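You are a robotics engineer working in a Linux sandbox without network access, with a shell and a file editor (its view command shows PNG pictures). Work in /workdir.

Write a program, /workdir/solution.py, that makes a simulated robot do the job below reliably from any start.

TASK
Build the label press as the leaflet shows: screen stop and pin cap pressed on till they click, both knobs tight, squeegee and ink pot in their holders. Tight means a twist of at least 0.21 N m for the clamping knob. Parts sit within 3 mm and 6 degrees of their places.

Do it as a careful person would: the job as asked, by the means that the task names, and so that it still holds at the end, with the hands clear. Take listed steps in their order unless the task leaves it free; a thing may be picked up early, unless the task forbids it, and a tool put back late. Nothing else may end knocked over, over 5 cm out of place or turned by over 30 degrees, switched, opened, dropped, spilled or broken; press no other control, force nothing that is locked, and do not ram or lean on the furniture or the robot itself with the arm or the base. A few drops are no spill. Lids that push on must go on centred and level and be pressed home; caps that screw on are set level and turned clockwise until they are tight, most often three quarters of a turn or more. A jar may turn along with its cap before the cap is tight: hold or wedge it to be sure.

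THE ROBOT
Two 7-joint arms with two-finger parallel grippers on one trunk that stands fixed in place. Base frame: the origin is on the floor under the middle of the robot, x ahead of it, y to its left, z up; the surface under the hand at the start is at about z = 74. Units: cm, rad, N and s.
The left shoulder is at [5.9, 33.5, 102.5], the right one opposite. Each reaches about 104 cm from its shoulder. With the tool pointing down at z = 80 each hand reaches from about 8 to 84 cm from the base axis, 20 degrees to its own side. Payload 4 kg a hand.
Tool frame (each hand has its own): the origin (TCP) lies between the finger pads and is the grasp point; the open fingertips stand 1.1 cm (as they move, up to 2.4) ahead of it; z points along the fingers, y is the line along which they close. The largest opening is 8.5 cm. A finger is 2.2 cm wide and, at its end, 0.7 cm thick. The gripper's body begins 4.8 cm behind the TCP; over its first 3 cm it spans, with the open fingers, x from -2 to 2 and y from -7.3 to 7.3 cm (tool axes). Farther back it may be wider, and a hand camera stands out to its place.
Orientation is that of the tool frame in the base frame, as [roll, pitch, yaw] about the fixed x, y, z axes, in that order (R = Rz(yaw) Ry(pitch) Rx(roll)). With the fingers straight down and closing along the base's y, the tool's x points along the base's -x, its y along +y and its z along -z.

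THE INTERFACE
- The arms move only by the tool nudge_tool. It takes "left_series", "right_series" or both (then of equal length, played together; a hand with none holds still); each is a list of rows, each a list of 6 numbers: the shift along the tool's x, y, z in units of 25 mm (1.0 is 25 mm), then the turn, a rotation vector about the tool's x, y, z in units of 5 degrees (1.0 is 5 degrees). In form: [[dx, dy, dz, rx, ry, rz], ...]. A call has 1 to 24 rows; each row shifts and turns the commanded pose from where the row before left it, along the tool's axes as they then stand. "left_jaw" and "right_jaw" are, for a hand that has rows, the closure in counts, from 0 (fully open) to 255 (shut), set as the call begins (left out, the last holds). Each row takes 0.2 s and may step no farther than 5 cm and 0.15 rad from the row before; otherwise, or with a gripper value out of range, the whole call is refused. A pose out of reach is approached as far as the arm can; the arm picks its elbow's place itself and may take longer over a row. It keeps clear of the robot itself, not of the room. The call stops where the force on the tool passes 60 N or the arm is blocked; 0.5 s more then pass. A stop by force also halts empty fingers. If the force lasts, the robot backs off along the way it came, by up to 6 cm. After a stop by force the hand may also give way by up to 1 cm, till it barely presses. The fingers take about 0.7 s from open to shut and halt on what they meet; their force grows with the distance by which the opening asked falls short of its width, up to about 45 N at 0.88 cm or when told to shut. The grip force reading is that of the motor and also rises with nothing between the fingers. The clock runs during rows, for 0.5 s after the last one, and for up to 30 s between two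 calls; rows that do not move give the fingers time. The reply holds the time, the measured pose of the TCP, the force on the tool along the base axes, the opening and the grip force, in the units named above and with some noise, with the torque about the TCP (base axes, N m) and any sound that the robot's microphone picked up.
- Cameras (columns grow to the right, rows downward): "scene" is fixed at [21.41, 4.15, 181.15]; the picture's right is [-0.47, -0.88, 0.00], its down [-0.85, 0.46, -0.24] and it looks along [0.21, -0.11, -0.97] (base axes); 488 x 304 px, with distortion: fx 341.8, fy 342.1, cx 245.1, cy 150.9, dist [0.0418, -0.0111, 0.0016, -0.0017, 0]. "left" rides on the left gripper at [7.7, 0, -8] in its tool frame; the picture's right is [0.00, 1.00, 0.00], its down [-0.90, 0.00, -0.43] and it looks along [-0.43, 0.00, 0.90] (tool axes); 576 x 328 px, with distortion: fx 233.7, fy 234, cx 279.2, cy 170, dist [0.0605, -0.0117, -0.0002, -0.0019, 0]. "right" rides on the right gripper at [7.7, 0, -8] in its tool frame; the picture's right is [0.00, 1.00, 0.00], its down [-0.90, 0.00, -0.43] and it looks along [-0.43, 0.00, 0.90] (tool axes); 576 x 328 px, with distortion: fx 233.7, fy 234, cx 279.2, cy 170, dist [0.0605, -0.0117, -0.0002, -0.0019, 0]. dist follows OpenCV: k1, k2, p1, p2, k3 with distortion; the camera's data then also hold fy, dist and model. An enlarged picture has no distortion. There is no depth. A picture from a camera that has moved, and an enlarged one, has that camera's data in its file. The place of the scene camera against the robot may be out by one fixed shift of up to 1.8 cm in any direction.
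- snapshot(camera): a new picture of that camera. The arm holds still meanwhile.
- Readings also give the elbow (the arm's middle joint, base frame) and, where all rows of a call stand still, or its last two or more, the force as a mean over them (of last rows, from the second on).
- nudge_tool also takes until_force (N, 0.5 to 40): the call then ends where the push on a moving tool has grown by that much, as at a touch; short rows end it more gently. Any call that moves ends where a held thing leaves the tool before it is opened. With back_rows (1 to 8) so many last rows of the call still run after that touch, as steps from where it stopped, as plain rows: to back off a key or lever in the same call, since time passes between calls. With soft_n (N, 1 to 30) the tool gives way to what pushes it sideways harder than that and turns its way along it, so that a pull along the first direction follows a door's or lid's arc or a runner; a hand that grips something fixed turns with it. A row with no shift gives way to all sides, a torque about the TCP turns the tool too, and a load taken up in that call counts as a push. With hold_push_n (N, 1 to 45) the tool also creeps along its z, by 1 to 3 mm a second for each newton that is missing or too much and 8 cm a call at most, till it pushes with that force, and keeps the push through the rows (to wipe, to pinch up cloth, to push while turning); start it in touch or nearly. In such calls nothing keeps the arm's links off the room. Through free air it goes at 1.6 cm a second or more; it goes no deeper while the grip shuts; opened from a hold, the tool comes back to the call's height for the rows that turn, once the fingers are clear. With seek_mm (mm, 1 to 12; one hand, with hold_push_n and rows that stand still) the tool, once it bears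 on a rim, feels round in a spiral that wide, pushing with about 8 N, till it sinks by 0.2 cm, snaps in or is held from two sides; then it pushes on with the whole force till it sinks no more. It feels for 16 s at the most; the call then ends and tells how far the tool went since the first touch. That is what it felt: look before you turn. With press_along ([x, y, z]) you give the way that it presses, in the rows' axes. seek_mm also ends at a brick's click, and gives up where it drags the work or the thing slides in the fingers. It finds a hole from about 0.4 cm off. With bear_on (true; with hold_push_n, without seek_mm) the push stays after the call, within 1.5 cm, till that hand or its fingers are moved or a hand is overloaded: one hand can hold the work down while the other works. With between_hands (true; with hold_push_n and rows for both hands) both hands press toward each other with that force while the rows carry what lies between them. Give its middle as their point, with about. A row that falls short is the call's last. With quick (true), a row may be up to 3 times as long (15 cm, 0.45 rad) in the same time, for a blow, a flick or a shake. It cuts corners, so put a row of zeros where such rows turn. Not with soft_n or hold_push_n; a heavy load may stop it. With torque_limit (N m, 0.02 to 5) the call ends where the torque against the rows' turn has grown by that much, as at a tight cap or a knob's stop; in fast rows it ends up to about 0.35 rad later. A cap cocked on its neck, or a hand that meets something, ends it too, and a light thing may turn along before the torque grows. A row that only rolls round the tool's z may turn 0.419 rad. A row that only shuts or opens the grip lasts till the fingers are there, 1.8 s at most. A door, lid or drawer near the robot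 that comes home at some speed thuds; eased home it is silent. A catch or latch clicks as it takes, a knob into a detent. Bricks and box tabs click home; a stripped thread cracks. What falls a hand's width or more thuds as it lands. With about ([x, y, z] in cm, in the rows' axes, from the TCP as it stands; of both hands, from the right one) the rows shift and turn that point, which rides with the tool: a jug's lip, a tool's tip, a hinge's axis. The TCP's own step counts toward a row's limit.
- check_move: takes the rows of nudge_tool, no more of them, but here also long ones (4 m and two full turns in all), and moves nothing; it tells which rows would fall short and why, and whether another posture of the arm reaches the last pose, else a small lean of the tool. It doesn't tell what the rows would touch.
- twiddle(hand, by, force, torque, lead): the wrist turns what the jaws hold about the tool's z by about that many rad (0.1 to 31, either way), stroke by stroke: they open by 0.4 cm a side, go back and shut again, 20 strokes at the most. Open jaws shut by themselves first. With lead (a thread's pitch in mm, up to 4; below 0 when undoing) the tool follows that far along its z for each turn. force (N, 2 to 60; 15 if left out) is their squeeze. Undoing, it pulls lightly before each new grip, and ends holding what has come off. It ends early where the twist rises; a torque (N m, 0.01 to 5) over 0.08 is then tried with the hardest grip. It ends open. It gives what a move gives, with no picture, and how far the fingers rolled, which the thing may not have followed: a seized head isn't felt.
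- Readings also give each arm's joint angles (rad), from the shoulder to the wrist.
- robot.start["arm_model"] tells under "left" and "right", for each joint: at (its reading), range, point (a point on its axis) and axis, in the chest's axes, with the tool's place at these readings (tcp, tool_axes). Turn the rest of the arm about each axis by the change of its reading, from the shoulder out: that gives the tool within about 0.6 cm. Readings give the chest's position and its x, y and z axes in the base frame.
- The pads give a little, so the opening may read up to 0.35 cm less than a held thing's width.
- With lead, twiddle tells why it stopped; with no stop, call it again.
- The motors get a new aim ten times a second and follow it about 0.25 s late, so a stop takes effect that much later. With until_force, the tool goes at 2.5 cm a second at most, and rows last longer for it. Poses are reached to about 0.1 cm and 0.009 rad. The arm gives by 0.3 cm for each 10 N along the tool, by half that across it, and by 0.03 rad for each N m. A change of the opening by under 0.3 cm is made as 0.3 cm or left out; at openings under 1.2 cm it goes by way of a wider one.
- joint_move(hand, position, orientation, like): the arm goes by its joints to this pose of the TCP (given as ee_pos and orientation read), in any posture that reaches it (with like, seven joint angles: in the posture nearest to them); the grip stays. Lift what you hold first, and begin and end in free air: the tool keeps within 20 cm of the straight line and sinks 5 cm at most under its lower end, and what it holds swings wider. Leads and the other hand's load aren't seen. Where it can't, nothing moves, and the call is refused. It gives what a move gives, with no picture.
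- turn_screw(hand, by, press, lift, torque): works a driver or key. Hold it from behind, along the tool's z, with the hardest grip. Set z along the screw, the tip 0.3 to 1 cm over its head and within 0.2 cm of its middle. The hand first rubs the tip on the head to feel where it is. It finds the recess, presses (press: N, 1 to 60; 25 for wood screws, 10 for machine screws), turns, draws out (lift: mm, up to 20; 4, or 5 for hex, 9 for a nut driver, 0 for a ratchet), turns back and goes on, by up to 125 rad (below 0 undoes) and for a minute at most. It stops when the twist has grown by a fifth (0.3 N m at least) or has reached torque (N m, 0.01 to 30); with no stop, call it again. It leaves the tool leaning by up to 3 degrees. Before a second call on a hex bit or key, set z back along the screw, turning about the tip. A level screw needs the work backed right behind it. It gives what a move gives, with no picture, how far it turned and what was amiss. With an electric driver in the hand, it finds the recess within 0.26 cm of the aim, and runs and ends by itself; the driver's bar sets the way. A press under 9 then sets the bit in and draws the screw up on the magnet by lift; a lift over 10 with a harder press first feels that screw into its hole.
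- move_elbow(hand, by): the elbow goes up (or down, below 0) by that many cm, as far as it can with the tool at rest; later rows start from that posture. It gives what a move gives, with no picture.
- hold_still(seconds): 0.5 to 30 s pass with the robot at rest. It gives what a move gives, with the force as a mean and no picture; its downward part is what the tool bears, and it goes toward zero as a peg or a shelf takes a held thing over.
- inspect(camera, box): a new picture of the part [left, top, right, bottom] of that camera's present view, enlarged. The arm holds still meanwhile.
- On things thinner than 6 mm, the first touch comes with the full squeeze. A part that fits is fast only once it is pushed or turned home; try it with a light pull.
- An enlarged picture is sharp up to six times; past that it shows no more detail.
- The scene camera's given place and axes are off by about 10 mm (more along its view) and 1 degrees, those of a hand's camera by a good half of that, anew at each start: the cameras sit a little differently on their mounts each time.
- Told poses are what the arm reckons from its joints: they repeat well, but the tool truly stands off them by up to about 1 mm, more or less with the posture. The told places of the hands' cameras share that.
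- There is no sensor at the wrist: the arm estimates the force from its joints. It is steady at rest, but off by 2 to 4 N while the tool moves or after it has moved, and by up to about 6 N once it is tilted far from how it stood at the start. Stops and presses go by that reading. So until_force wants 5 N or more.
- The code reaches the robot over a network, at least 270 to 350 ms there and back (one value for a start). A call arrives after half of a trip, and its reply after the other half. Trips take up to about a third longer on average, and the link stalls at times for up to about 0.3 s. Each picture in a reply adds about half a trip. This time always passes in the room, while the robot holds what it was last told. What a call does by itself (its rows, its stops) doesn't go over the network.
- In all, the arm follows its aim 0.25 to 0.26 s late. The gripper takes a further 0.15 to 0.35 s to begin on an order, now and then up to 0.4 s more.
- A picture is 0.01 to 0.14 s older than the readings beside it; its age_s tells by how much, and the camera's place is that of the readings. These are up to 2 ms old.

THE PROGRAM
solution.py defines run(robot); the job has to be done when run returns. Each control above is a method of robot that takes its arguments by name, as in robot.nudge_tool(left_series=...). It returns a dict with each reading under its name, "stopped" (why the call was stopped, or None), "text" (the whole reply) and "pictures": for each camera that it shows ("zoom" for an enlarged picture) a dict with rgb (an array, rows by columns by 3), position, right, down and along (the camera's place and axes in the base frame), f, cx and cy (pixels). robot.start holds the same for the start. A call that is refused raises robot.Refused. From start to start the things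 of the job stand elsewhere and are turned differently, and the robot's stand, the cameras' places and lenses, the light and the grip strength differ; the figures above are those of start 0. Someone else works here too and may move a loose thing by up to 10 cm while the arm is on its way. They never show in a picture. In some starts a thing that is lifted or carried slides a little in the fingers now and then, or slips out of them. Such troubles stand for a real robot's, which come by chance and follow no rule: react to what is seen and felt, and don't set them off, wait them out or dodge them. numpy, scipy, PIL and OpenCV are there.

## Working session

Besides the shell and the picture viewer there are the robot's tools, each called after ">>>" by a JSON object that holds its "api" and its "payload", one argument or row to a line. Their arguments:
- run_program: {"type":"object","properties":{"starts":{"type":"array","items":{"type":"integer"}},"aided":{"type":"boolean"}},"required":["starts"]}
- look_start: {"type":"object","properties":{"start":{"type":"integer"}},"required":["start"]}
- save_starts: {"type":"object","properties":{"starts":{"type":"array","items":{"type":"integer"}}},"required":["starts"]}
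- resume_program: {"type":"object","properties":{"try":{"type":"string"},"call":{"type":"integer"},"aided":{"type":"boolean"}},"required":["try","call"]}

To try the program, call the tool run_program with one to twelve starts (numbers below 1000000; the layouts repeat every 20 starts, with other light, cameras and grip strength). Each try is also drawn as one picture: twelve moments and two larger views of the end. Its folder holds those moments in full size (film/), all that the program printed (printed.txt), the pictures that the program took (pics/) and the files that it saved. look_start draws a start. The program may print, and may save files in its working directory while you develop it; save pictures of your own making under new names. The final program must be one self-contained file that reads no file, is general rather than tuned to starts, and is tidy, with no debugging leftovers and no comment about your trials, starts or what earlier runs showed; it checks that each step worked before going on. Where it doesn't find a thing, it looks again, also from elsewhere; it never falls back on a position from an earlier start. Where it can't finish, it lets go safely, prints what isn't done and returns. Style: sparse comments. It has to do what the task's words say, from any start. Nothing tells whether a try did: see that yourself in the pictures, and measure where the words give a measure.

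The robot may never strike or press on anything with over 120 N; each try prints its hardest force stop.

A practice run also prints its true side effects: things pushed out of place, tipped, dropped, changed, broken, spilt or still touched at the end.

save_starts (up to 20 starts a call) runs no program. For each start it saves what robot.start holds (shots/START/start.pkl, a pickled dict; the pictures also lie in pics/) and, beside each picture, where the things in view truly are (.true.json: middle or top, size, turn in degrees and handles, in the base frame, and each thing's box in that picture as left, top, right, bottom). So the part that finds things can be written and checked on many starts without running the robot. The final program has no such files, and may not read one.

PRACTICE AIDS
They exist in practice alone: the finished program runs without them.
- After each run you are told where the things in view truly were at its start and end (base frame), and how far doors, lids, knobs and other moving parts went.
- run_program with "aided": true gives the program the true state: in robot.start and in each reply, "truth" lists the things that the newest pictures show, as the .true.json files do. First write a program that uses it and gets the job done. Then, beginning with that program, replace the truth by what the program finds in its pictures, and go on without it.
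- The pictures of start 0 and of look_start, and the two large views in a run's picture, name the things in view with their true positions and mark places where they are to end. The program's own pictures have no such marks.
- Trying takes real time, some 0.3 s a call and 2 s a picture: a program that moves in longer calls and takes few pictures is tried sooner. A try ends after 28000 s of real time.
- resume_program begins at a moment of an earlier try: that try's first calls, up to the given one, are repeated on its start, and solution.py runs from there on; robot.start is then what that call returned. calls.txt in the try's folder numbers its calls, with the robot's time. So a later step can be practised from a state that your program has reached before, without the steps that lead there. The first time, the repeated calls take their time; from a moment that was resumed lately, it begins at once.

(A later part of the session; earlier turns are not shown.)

```bash
cd /workdir && cat src/d_hand.py src/f_scene.py
```

```text
# ---------------------------------------------------------------- the arms

OPEN = 8.5
ALOFT = TABLE + 27


class Trouble(Exception):
    """A step went wrong in a way that a fresh look and a new try may mend."""


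class Dropped(Trouble):
    pass


class Moved(Trouble):
    pass


class Shifted(Trouble):
    pass


class Blocked(Trouble):
    pass


class Lost(Trouble):
    pass


def fingertip(width):
    """How far the fingertips stand ahead of the TCP at this opening."""
    return math.sqrt(5.7 ** 2 - (width / 2 - 0.55) ** 2) - 3.25


def finger_outlines(width):
    y, z = width / 2, fingertip(width)
    pad = np.array([[y, z - 4], [y + 1.3, z - 4], [y + 1.3, z - 0.9], [y + 0.7, z], [y, z]])
    links = np.array([[0.6, -9], [7, -9], [max(7, y + 3.1), -6.5], [y + 3.1, z - 4.1], [y + 1.3, z - 3.6], [y, z - 3.8], [0.6, -7]])
    return (pad, 1.1), (links, 1.85)


@functools.lru_cache(None)
def finger_shape(width):
    s = Shape()
    for (outline, half), side in itertools.product(finger_outlines(width), (1, -1)):
        s.prism(outline * (side, 1), -half, half, ALONG_X, top=0, foot=0, side=0)
    return s.done()


def box_points(low, high, pitch):
    grid = np.meshgrid(*[np.linspace(a, b, math.ceil((b - a) / pitch) + 1) for a, b in zip(low, high)])
    P = np.stack(grid, -1).reshape(-1, 3)
    return P[(np.isclose(P, low) | np.isclose(P, high)).any(1)]


@functools.lru_cache(None)
def hand_points(width):
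    """Points on the skin of the fingers, and of the rest of the hand up to the wrist."""
    groups = []
    for (outline, half), pitch in zip(finger_outlines(width), (0.55, 1.2)):
        ring = np.vstack([np.linspace(a, b, math.ceil(norm(b - a) / pitch), endpoint=False)
                          for a, b in zip(outline, np.roll(outline, -1, 0))])
        groups.append(np.array([(x, side * y, z) for x in np.linspace(-half, half, 4) for y, z in ring for side in (1, -1)]))
    body = [groups[1], box_points((-1.8, -2.4, -6), (1.8, 2.4, -4.8), 1.2), box_points((-5.8, -2.5, -11.6), (-3, 2.5, -8), 1.8),
            box_points((6.4, -2.3, -11.5), (10, 2.3, -7.8), 1.8), box_points((4, -4.6, -17), (7.8, 4.6, -14), 3)]
    body += [np.c_[circle(3.9 if z > -13 else 4.9, 12), np.full(12, z)] for z in np.arange(-10, -37, -3.0)]
    return groups[0], np.vstack(body)


class Arm:
    """The arm's reach, from the joint model taken as a shoulder, an elbow and a wrist."""

    SWIVELS = np.radians([0, -15, 15, -30, 30])

    def __init__(self, model, chest):
        self.limits = np.array(model["range"])
        points, axes, T = [], [], np.eye(4)
        for point, axis, at in zip(np.array(model["point"]), unit(model["axis"]), model["at"]):
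            points.append(apply(T, point))
            axes.append(T[:3, :3] @ axis)
            T = T @ frame(point) @ spin(-at * axis) @ frame(-point)
        self.signs = np.sign(np.array(axes)[::2, 2])
        self.home = T[:3, :3] @ np.array(model["tool_axes"]).T
        self.shoulder = np.array(model["point"][1]) + chest
        self.upper, self.fore = points[3][2] - points[1][2], points[5][2] - points[3][2]
        self.tool = apply(T, model["tcp"])[2] - points[5][2]

    def postures(self, poses):
        """Joint angles for each pose and each swivel of the elbow, and the shoulder's distance from the wrist."""
        d = poses[:, :3, 3] - poses[:, :3, 2] * self.tool - self.shoulder
        stretch = np.linalg.norm(d, axis=1)
        D = np.clip(stretch, 12, self.upper + self.fore - 0.01)[:, None, None]
        d = unit(d)[:, None]
        up = unit(Z - d * d[..., 2:])
        out = np.cos(self.SWIVELS)[:, None] * up + np.sin(self.SWIVELS)[:, None] * np.cross(d, up)
        a = (self.upper ** 2 - self.fore ** 2 + D * D) / (2 * D)
        elbow = a * d + np.sqrt(self.upper ** 2 - a * a) * out
        z1, z2 = unit(elbow), unit(D * d - elbow)
        y = unit(np.cross(z1, z2))
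        upper = np.stack([np.cross(y, z1), y, z1], -1)
        wrist = np.stack([np.cross(y, z2), y, z2], -2) @ (poses[:, None, :3, :3] @ self.home.T)

        def ball(M):
            return np.arctan2(M[..., 1, 2], M[..., 0, 2]), np.arccos(np.clip(M[..., 2, 2], -1, 1)), np.arctan2(M[..., 2, 1], -M[..., 2, 0])

        q = np.stack([*ball(upper), np.arccos(np.clip((z1 * z2).sum(-1), -1, 1)), *ball(wrist)], -1)
        q[..., ::2] *= self.signs
        return q, stretch

    def elbow_top(self, T):
        return self.shoulder[2] + self.upper * math.cos(self.postures(T[None])[0][0, 0, 1])

    def ease(self, poses):
        """A cost for each pose that grows near the joints' ends and is infinite out of reach, and its posture."""
        poses = np.array(poses).reshape(-1, 4, 4)
        q, stretch = self.postures(poses)
        room = np.minimum(q - self.limits[:, 0], self.limits[:, 1] - q)
        cost = (np.clip(0.35 - room, 0, None) ** 2).sum(-1) * 12 + np.abs(self.SWIVELS) * 0.5
        cost += np.clip(0.3 - q[..., 5], 0, None) * 2 + np.clip(np.abs(q[..., 4]) - 1.6, 0, None)
        cost[room.min(-1) < 0.07] = np.inf
        k = cost.argmin(1)
        i = np.arange(len(k))
        far = stretch - (self.upper + self.fore - 5)
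        x, y, _ = (poses[:, :3, 3] - poses[:, :3, 2] * self.tool).T
        near_trunk = 9 + 0.35 * np.clip(-y * np.sign(self.shoulder[1]), 0, None) - x
        near_other = 21 - np.hypot(x - self.shoulder[0], y + self.shoulder[1])
        cramp = np.clip(np.maximum(near_trunk, near_other), 0, 12)
        return cost[i, k] + 0.35 * cramp + np.where(far > 4, np.inf, np.clip(far, 0, None) * 0.15), q[i, k]


def swing(A, B, lap=0, step=4.8, turn=0.145):
    """Poses from A to B in steps that a row may take; lap 1 rolls the long way round."""
    axis = np.cross(A[:3, 2], B[:3, 2])
    tilt = unit(axis) * math.atan2(norm(axis), A[:3, 2] @ B[:3, 2])
    roll = rotvec((rot(tilt) @ A[:3, :3]).T @ B[:3, :3])[2]
    roll -= lap * math.copysign(2 * math.pi, roll)
    shift = B[:3, 3] - A[:3, 3]
    n = max(1, math.ceil(max(norm(shift) / step, math.hypot(norm(tilt), roll) / turn)))
    return [frame(A[:3, 3] + s * shift, rot(s * tilt) @ A[:3, :3] @ rot(s * roll * Z)) for s in np.arange(1, n + 1) / n]


def rows_through(poses):
    steps = [inv(A) @ B for A, B in zip(poses, poses[1:])]
    return [[float(x) for x in np.r_[S[:3, 3] / 2.5, rotvec(S[:3, :3]) / rad(5)].round(5)] for S in steps]


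class Hand:
    def __init__(self, job, name):
        self.job, self.robot, self.name = job, job.robot, name
        start = self.robot.start
        self.arm = Arm(start["arm_model"][name], np.array(start["chest position"]))
        self.side = 1 if name == "left" else -1
        self.fix, self.offset, self.bias, self.mounts = np.eye(4), np.eye(4), np.zeros(3), []
        self.held, self.grip, self.width, self.tint = None, None, 0.0, None
        self.parked, self.mean, self.usual = False, self.told, np.zeros(3)
        self.lens = start["pictures"][name]
        self.first = self.take_in(self.lens)

    def reading(self, what):
        return np.array(self.job.state[f"{self.name}_{what}"], float)

    @property
    def opening(self):
        return float(self.reading("opening"))

    @property
    def told(self):
        return frame(self.reading("ee_pos"), Rotation.from_euler("xyz", self.reading("orientation")).as_matrix())

    @property
    def T(self):
        """The tool's pose, in the terms of the camera's last picture; offset is what the base's look has added."""
        return self.offset @ shifted(self.told, self.bias)

    @property
    def load(self):
        """The held thing's corners."""
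        return apply(self.T @ self.grip, self.held.shape.corners)

    @property
    def camera(self):
        return self.T @ self.mount @ self.fix

    def take_in(self, pic):
        view = View(pic, self.fix, self.tint)
        if len(self.mounts) < 12:
            self.mounts.append(inv(self.told) @ view.told)
            mounts = np.array(self.mounts)
            self.mount = frame(mounts[:, :3, 3].mean(0), Rotation.from_matrix(mounts[:, :3, :3]).mean().as_matrix())
        view.mount, view.fingers = self.mount, [finger_shape(round(self.opening, 1))]
        self.bias = view.tool[:3, 3] - self.told[:3, 3]
        view.told = self.offset @ view.told
        return view

    def picture(self, points=None, margin=1.0):
        """The whole view, or an enlargement round these points."""
        lens = self.lens
        h, w = lens["rgb"].shape[:2]
        if points is not None:
            C = apply(inv(self.camera), np.reshape(points, (-1, 3)))
            C = C[C[:, 2] > 2]
        if points is None or not len(C):
            return self.take_in(self.job.call("snapshot", camera=self.name)["pictures"][self.name])
        xy = C[:, :2] / C[:, 2:]
        r2 = np.minimum((xy * xy).sum(1, keepdims=True), 2.5)
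        k1, k2 = lens.get("dist", (0, 0))[:2]
        uv = xy * (1 + k1 * r2 + k2 * r2 * r2) * lens["f"] + (lens["cx"], lens["cy"])
        pad = margin * lens["f"] / C[:, 2].mean()
        low, high = np.clip(uv.min(0) - pad, 0, (w, h)), np.clip(uv.max(0) + pad, 0, (w, h))
        size = np.array([w, h]) * np.clip(((high - low) / (w, h)).max(), 1 / 6, 1)
        low = np.clip((low + high - size) / 2, 0, (w, h) - size)
        box = [int(v) for v in (*low, *(low + size))]
        return self.take_in(self.job.call("inspect", camera=self.name, box=box)["pictures"]["zoom"])

    def play(self, rows, jaw=None, **options):
        if jaw is not None:
            options[f"{self.name}_jaw"] = int(np.clip(round(255 * (1 - jaw / OPEN)), 0, 255))
        for k in range(0, len(rows), 24):
            reply = self.job.call("nudge_tool", **{f"{self.name}_series": rows[k:k + 24]}, **options)
            self.reckon(rows[k:k + 24])
            if reply["stopped"]:
                break
        return reply

    def reckon(self, rows):
        """Each move ends with an error of its own; mean is the pose about which they scatter."""
        for row in np.array(rows):
            self.mean = self.mean @ frame(row[:3] * 2.5, rot(row[3:] * rad(5)))
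        miss = gap(self.mean, self.told)
        self.mean = nudged(self.mean, miss * (0.35 if norm(miss[:3]) < 0.17 and norm(miss[3:]) < 0.012 else 1))

    def rows_to(self, T, step):
        A = self.offset @ shifted(self.mean, self.bias)
        return rows_through([A, *swing(A, T, step=step)])

    def line(self, T, step=4.8, jaw=None, rest=0, **options):
        return self.play(self.rows_to(T, step) + [[0.0] * 6] * rest, jaw, **options)

    def set_jaw(self, width):
        return self.play([[0.0] * 6], width)

    def push(self, T, force, step=0.25):
        """Moves on to T, slowly, till the push has grown by force."""
        reply = self.line(T, max(step, norm(gap(self.T, T)[:3]) / 22), until_force=force)
        self.check()
        return reply

    def bear(self, way, force, rows=3, **options):
        """Presses along the way with this force."""
        reply = self.play([[0.0] * 6] * rows, hold_push_n=force, press_along=(way @ self.T[:3, :3]).tolist(), **options)
        self.check()
        return reply

    def at(self, T, within=0.6):
        d = gap(self.T, T)
        return norm(d[:3]) < within and norm(d[3:]) < within * 0.05

    def can_follow(self, poses):
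        keep = np.unique(np.linspace(0, len(poses) - 1, min(24, len(poses))).round().astype(int))
        rows = rows_through([self.T] + [poses[k] for k in keep])
        return "fall short" not in self.robot.check_move(**{f"{self.name}_series": rows})["text"]

    def can_reach(self, T):
        """Whether the robot has any posture for this pose."""
        text = self.robot.check_move(**{f"{self.name}_series": rows_through([self.T, *swing(self.T, T, step=25, turn=0.5)])})["text"]
        return "fall short" not in text or "another posture" in text

    def roll_room(self, poses):
        """How near the last joint would come to its end along the poses."""
        q = self.arm.postures(np.array([self.T, *poses]))[0][:, 0]
        wrist = np.unwrap(q[:, 6] + np.cos(np.minimum(q[:, 5], math.pi / 2)) * np.unwrap(q[:, 4]))
        now = self.reading("joint angles")
        end = now[6] + math.cos(min(abs(now[5]), math.pi / 2)) * now[4] + wrist[-1] - wrist[0]
        return self.arm.limits[6, 1] - abs(end)

    def skin(self, T, width, every=2):
        P = np.vstack(hand_points(round(width, 1)))[::every]
        if self.held:
            P = np.r_[P, apply(self.grip, self.held.shape.corners)]
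        return apply(T, P)

    def hull(self):
        """A tree of points on the whole arm as it stands."""
        joints = self.arm.shoulder, self.reading("elbow"), self.T[:3, 3] - self.T[:3, 2] * self.arm.tool
        ball = unit(box_points((-1, -1, -1), (1, 1, 1), 0.7)) * 5.2
        links = [P + ball for A, B in zip(joints, joints[1:]) for P in np.linspace(A, B, 14)]
        return cKDTree(np.vstack([self.skin(self.T, self.opening, 1), *links]))

    def routes(self, T, width):
        """Ways to T over everything on the table and round the other arm, simplest first."""
        A, job = self.T, self.job
        other = job.other(self).hull()

        def apart(P):
            return other.query(self.skin(P, width), distance_upper_bound=6)[0].min()

        least = min(4.5, apart(A) - 0.7, apart(T) - 0.7)
        lift = max(TABLE + 9.0 - self.skin(P, width)[:, 2].min() + P[2, 3] for P in (A, *swing(A, T, step=20, turn=0.4)))
        middle = (A[:3, 3] + T[:3, 3]) / 2 - self.arm.shoulder
        detours = [None] + [self.arm.shoulder[:2] + unit(middle[:2]) * r for r in (45, 35)]
        asides = (0,) if job.other(self).parked else (0, 12, 22)
        for extra, aside, via, lap in itertools.product((0, 3, 7, 14), asides, detours, (0, 1)):
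            B, C = (shifted(P, Z * max(0, lift + extra - P[2, 3])) for P in (A, T))
            near = [norm(P[:3, 3] - job.other(self).T[:3, 3]) < 45 for P in (A, T)]
            E, F = (shifted(P, Y * self.side * aside * k) for P, k in zip((B, C), near))
            bend = np.zeros(3) if via is None else np.r_[via - (E[:2, 3] + F[:2, 3]) / 2, 0]
            length = norm(F[:3, 3] - E[:3, 3]) + 1e-3
            cruise = swing(E, F, lap, step=4.8 * length / (length + 3.2 * norm(bend)))
            cruise = [shifted(P, bend * math.sin(math.pi * (k + 1) / len(cruise))) for k, P in enumerate(cruise)]
            if len(cruise) > 70 or self.roll_room(cruise) < -0.35:
                continue
            up, out, back, down = (swing(P, Q) if norm(gap(P, Q)) > 0.05 else [] for P, Q in ((A, B), (B, E), (F, C), (C, T)))
            route = up + out + cruise + back + down
            if (all(job.clearance(self.skin(P, width), 1.2, [self.held]) >= 1.2 for P in (out + cruise + back)[:-1])
                    and all(apart(P) >= least for P in route)):
                yield route

    def travel(self, T, jaw=None, then=(), alone=True):
        """Carries the tool to T, in a posture from which the poses in then can be reached."""
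        onward = [P for A, B in zip([T, *then], then) for P in swing(A, B)]
< truncated lines 324-455 >
... and from which the tool can move by ahead."""
        costs = hand.arm.ease(poses)[0] + costs
        other, reach = self.other(hand).hull(), np.zeros(3) if ahead is None else 2 * ahead
        clear = (poses[k] for k in costs.argsort()[:np.isfinite(costs).sum()]
                 if self.clearance(hand.skin(poses[k], jaw), margin, [hand.held]) >= margin
                 and (alone or other.query(hand.skin(shifted(poses[k], reach), jaw), distance_upper_bound=6)[0].min() > 4))
        for T in itertools.islice(clear, 5 if alone else 14):
            try:
                if alone:
                    self.make_way(hand)
                if hand.can_reach(T):
                    hand.travel(T, None if hand.held else jaw, [] if ahead is None else [shifted(T, ahead)], alone)
                    return True
            except Dropped:
                raise
            except Trouble:
                continue
        return False

    def look_at(self, hand, spot, distance, swerve=0.0):
        point = np.array([*spot[:2], self.level])
        out = math.atan2(*(point - hand.arm.shoulder)[1::-1])
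        ways = list(itertools.product((swerve, out + swerve), np.radians([0, 10, 20, 30, 40, -10, -20, -30])))
        return self.view_from(hand, [hand.looking(point, distance, *way) for way in ways],
                              np.array([2 * abs(tilt) + 0.2 * abs(azimuth - swerve) for azimuth, tilt in ways]))

    def look_round(self, point, distance, hand=None):
        """Brings a camera over the point and then to several sides of it, and gives its hand each time."""
        first = hand or self.nearest_hand(point)
        for hand, sides in ((first, ((0, 0), (70, 28), (-70, 28), (0, 38))), (self.other(first), ((0, 0), (0, 35)))):
            out = math.atan2(*(point - hand.arm.shoulder)[1::-1])
            for side, tilt in np.radians(sides):
                ways = list(itertools.product(np.radians([0, -25, 25]), np.radians([0, 10, -10, 20]), (0, 0.6, 1.0)))
                poses = [hand.looking(point, distance, out + side + swerve, tilt + lean, side * roll) for swerve, lean, roll in ways]
                if self.view_from(hand, poses, np.array([abs(swerve) + 2 * abs(lean) + 0.1 * roll for swerve, lean, roll in ways])):
                    yield hand

    def nearest_hand(self, point):
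        return min(self.hands, key=lambda hand: norm(point[:2] - hand.arm.shoulder[:2]))

    def survey(self):
        """Finds the base and the leaflet, tunes both cameras on the base, then finds the parts."""
        views, found = [], None
        for spots in (SPOTS, MORE_SPOTS):
            for hand in (self.left, self.right):
                mine = [hand.picture() for spot in spots[hand.name] if self.look_at(hand, spot, 42)]
                if hand.tint is None:
                    hand.tint = table_tint([hand.first, *mine])
                for view in mine:
                    view.tint = hand.tint
                views += mine
            found = max(filter(None, map(find_base, views)), key=lambda fit: fit.support * fit.count, default=None)
            if found and found.support > 0.3:
                break
        else:
            raise Trouble("the base is not to be seen")
        self.base = Thing(BASE, frame([*found.T[:2, 3], TABLE], rot(Z * heading(found.T))))
        self.chart(views)
        right, left = self.tune(self.right), self.tune(self.left)
        self.base.T = nudged(right, gap(right, left) / 2)
        self.level = self.base.T[2, 3]
        self.right.usual, self.left.usual = gap(right, self.base.T)[:3], gap(left, self.base.T)[:3]
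        self.chart(views)
        for hand in (self.left, self.right):
            for spot in SPOTS[hand.name]:
                if self.look_at(hand, spot, 42):
                    self.observe(hand)
        self.follow_hints()
        self.surveyed = True

    def chart(self, views):
        cells = survey_map(views)
        self.top = ConvexHull(GRID[cv2.erode(np.uint8(cells > 0), np.ones((3, 3))) > 0][:, :2]).equations - (0, 0, 1)
        leaflet = find_leaflet(cells, views)
        self.things = [self.base] + ([] if leaflet is None else [Thing(LEAFLET, leaflet)])

    def tune(self, hand):
        """Learns how the camera sits on the hand, from views of the base from several sides."""
        point = apply(self.base.T, (0, 0, 1))
        out = math.atan2(*(point - hand.arm.shoulder)[1::-1])
        views = []
        for distance, azimuth, tilt, roll in ((32, 0, 10, -80), (24, -75, 26, 0), (30, 0, 50, 0), (22, 0, 15, 0), (24, 75, 26, 0), (32, 0, 10, 80)):
            leans = [(k, lean) for k in (1, 0.8, 0.6) for lean in (0, 12, 24, -12, -24)]
            poses = [frame(point, rot(rot(Z * out) @ Y * -rad(lean))) @ frame(-point)
                     @ hand.looking(point, distance, out + k * rad(azimuth), rad(tilt), k * rad(roll)) for k, lean in leans]
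            if self.view_from(hand, poses, np.array([4 * (1 - k) + abs(lean) / 20 for k, lean in leans])):
                views.append(hand.picture(self.base.corners, 0.5))
        fit = calibrate(BASE.shape, self.base.T, views) if len(views) > 2 else None
        note("tune", hand.name, len(views), fit and (round(fit.support, 2), gap(self.base.T, fit.T).round(3)), hand.fix[:3, 3].round(2))  #dev
        if fit is None or fit.support < 0.35:
            raise Trouble(f"the {hand.name} camera can't be tuned on the base")
        self.base.T = frame(fit.T[:3, 3], rot(Z * heading(fit.T)))
        return self.base.T

    def move_base(self, T):
        move = T @ inv(self.base.T)
        for thing in self.things:
            if thing.fitted or thing is self.base:
                thing.T = move @ thing.T

    def find_base_again(self):
        was = self.base.T
        for hand in sorted(self.hands, key=lambda hand: norm((was[:3, 3] - hand.arm.shoulder)[:2])):
            for swerve in (0, 0.9):
                if self.look_at(hand, self.base.mid, 44, swerve):
                    view = hand.picture()
                    found = find_base(view, self.fitted())
                    if found and found.support > 0.25:
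                        self.move_base(frame([*found.T[:2, 3], self.level], rot(Z * heading(found.T))))
                        fit = settle(BASE.shape, self.base.T, [hand.picture(self.base.corners, 1)], FLAT, (span(1), span(1), [0]),
                                     self.bodies([self.base]))
                        note("base again", gap(was, fit.T).round(2), round(fit.support, 2))  #dev
                        if fit.support > 0.3:
                            return self.move_base(frame([*fit.T[:2, 3], self.level], rot(Z * heading(fit.T))))
                        self.move_base(was)

    def fitted(self):
        """The shape of the base with all that is on it."""
        shape = Shape()
        for thing in self.things:
            if thing.fitted or thing is self.base:
                shape.add(thing.shape, inv(self.base.T) @ thing.T)
        return Kind("press", shape.done())

    def surplus(self, kind):
        return sum(thing.kind is kind for thing in self.things) - kind.count

    def sought(self):
        """The kinds that an unknown patch may be, and how likely: one that is known may have been moved."""
        kinds = {kind: 1 if self.surplus(kind) < 0 else 0.9 for kind in PARTS if self.surplus(kind) < 0 or self.loose(kind)}
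        for kind, like, odds in ((STAND, STAND, 1), (CRADLE, CRADLE, 0.87), (FULL_CRADLE, CRADLE, 1)):
            if self.surplus(like) < 0:
                kinds[kind] = odds
        return kinds

    def add(self, thing, views):
        if thing.kind is FULL_CRADLE:
            parts = [Thing(CRADLE, thing.T), Thing(PIN, thing.T @ PIN_IN_CRADLE)]
            parts[1].quality, parts[1].cradled = thing.quality, True
        else:
            parts = [thing]
        for view in views if thing.kind is CAP else ():
            thing.T = mouth_first(thing.T, view)
        note("found", thing.name, thing.mid.round(2), round(math.degrees(heading(thing.T))), thing.T[2, :3].round(2), round(thing.quality, 2))  #dev
        self.things += parts
        return parts

    def observe(self, hand, reach=38.0):
        """Forgets things in this view that have gone or are known twice, and looks closely at what is new."""
        view = hand.picture()
        centre = view.on_level((view.w / 2, view.h / 2), self.level)
        canvas = Canvas(view, centre, 8, top=self.top)
        for thing in list(self.things):
            if thing.kind.pinches and not thing.fitted and norm(thing.mid - centre) < reach:
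                clear = view.open_to(apply(thing.T, thing.shape.P[::9]), self.near(thing.mid, 12, [thing])).mean()
                if clear > 0.75 and (canvas.judge(thing.shape, thing.T)[0] < -0.1 or self.surplus(thing.kind) > 0):
                    note("gone", thing.name)  #dev
                    self.forget(thing)
        for shape, T in self.bodies():
            canvas.cover(shape, T, 3)
        rim = cv2.dilate(np.uint8(~Canvas(view, centre, 8).free), np.ones((9, 9)), borderValue=1) > 0
        for blob in canvas.blobs(self.level):
            outline = canvas.footprint(blob, self.level + 1)
            spot = outline.mean(0)
            if norm(spot - centre) > reach or np.ptp(outline, axis=0).max() > 40 or not (blob & canvas.free).any():
                continue
            found = [] if (blob & rim).any() else self.study(hand, outline)
            for thing in found:
                canvas.cover(thing.shape, thing.T, 3)
            if not found:
                self.hints.append(spot)

    def study(self, hand, outline):
        """Names the things within this outline, from an enlarged picture."""
        spot, found = outline.mean(0), []
        view = hand.picture(outline, 2.5)
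        canvas = Canvas(view, spot, 7, self.bodies(), self.top)
        area = np.zeros(canvas.free.shape, np.uint8)
        cv2.fillConvexPoly(area, cv2.convexHull(np.int32(canvas.view.pixels(outline))), 1)
        area = cv2.dilate(area, np.ones((7, 7))) > 0
        for _ in range(3):
            patch = np.any([blob & area for blob in canvas.blobs(self.level, 0.8)] + [area & False], 0)
            thing = canvas.identify(self.sought(), patch, self.level, self.upset, self.near(spot, 10))
            if thing is None or self.clearance(apply(thing.T, thing.shape.P[::3]), 0) < -0.45:
                break
            found += self.add(thing, [view])
            canvas.cover(thing.shape, thing.T, 3)
        return found

    def forget(self, thing, upset=False):
        self.things = [t for t in self.things if t is not thing and not (thing.cradled and t.kind is CRADLE)]
        self.miss(thing.kind, thing.mid, upset)

    def miss(self, kind, spot, upset):
        """Notes where to look for a thing, and whether it may have toppled."""
        self.hints.append(spot)
        if upset or kind in self.upset:
            self.upset[kind] = spot

    def loose(self, kind):
        return sorted((t for t in self.things if t.kind is kind and not t.fitted), key=lambda t: -t.quality)

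    def follow_hints(self, kind=None):
        """Looks at the places where something unknown showed, till the kind is found."""
        seen = []
        while self.hints and len(seen) < 8 and not (kind and self.loose(kind)):
            spot = self.hints.pop()
            explained = not kind and self.clearance(np.array([[*spot[:2], self.level + 1.2]]), 1.1) < 1.1
            if not explained and all(norm((spot - other)[:2]) > 6 for other in seen):
                seen.append(spot)
                hand = self.nearest_hand(spot)
                note("hint", spot.round(1))  #dev
                if self.look_at(hand, spot, 34):
                    self.observe(hand, 24)

    def pin_down(self, kind, point, guesses=()):
        """The thing at this point, in whatever way it lies, from close views on several sides; or None."""
        box = point + box_points((-1, -1, -1), (1, 1, 1), 2) * kind.shape.radius
        views = [hand.picture(box) for hand in itertools.islice(self.look_round(point, 20 + kind.shape.radius), 4)]
        thing = Hunt(kind, views, point, self.near(point, 25), self.level).thing(point, guesses) if len(views) > 1 else None
        rests = thing and self.in_bounds(thing.mid) and abs(self.clearance(apply(thing.T, kind.shape.P), 1)) < 0.7
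        return self.add(thing, views)[0] if rests else None

    def in_bounds(self, point):
        """Whether the point lies over the table or over the robot's stand."""
        return beyond(self.top, point) < 1 or (point[0] < 22 and abs(point[1]) < 45)

    def hunt(self, kind, spot, reach):
        """Looks for a thing that may lean, or lie on the press or on the robot's stand."""
        spot = np.array([*spot[:2], self.level + 2])
        for double in [t for t in self.things if not t.fitted and self.surplus(t.kind) > 0 and norm(t.mid - spot) < reach]:
            self.forget(double)
        views = [hand.picture() for hand in itertools.islice(self.look_round(spot, 35), 3)]
        places = Hunt(kind, views, spot, self.bodies(), self.level).places(spot, reach) if len(views) > 1 else ()
        for point in itertools.islice(filter(self.in_bounds, places), 4):
            if self.pin_down(kind, point):
                return

    def searches(self, kind):
        """Looks in ever more places, and pauses after each."""
        yield self.follow_hints(kind)
        for cradle in self.loose(CRADLE) if kind is PIN else ():
            self.forget(cradle)
            yield self.follow_hints(kind)
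        if kind in self.upset:
            yield self.hunt(kind, self.upset[kind], 24)
        for spots, distance, swerve in ((SPOTS, 42, 0), (MORE_SPOTS, 36, 0), (SPOTS, 36, 0.9), (MORE_SPOTS, 36, -0.9)):
            for hand in self.hands:
                for spot in spots[hand.name]:
                    if self.look_at(hand, spot, distance, swerve):
                        yield self.observe(hand)
            yield self.follow_hints(kind)
            self.upset.setdefault(kind, self.base.mid)
        for spot in (self.base.mid, *SPOTS["left"], *SPOTS["right"], (20, 0)):
            yield self.hunt(kind, spot, 22)

    def locate(self, kind):
        """A loose thing of this kind. Looks for one if none is known."""
        unproven = []
        for _ in itertools.chain([None], self.searches(kind)):
            for thing in self.loose(kind):
                if not thing.doubtful:
                    return thing
                self.things.remove(thing)
                if sum(norm(thing.mid - other.mid) < 6 for other in unproven) < 2 and self.pin_down(kind, thing.mid, [thing.T]):
                    return self.things[-1]
                unproven.append(thing)
        if not unproven:
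            raise Lost(f"the {kind.name} is not to be found")
        thing = max(unproven, key=lambda thing: thing.quality)
        thing.doubtful = False
        self.things.append(thing)
        return thing
```

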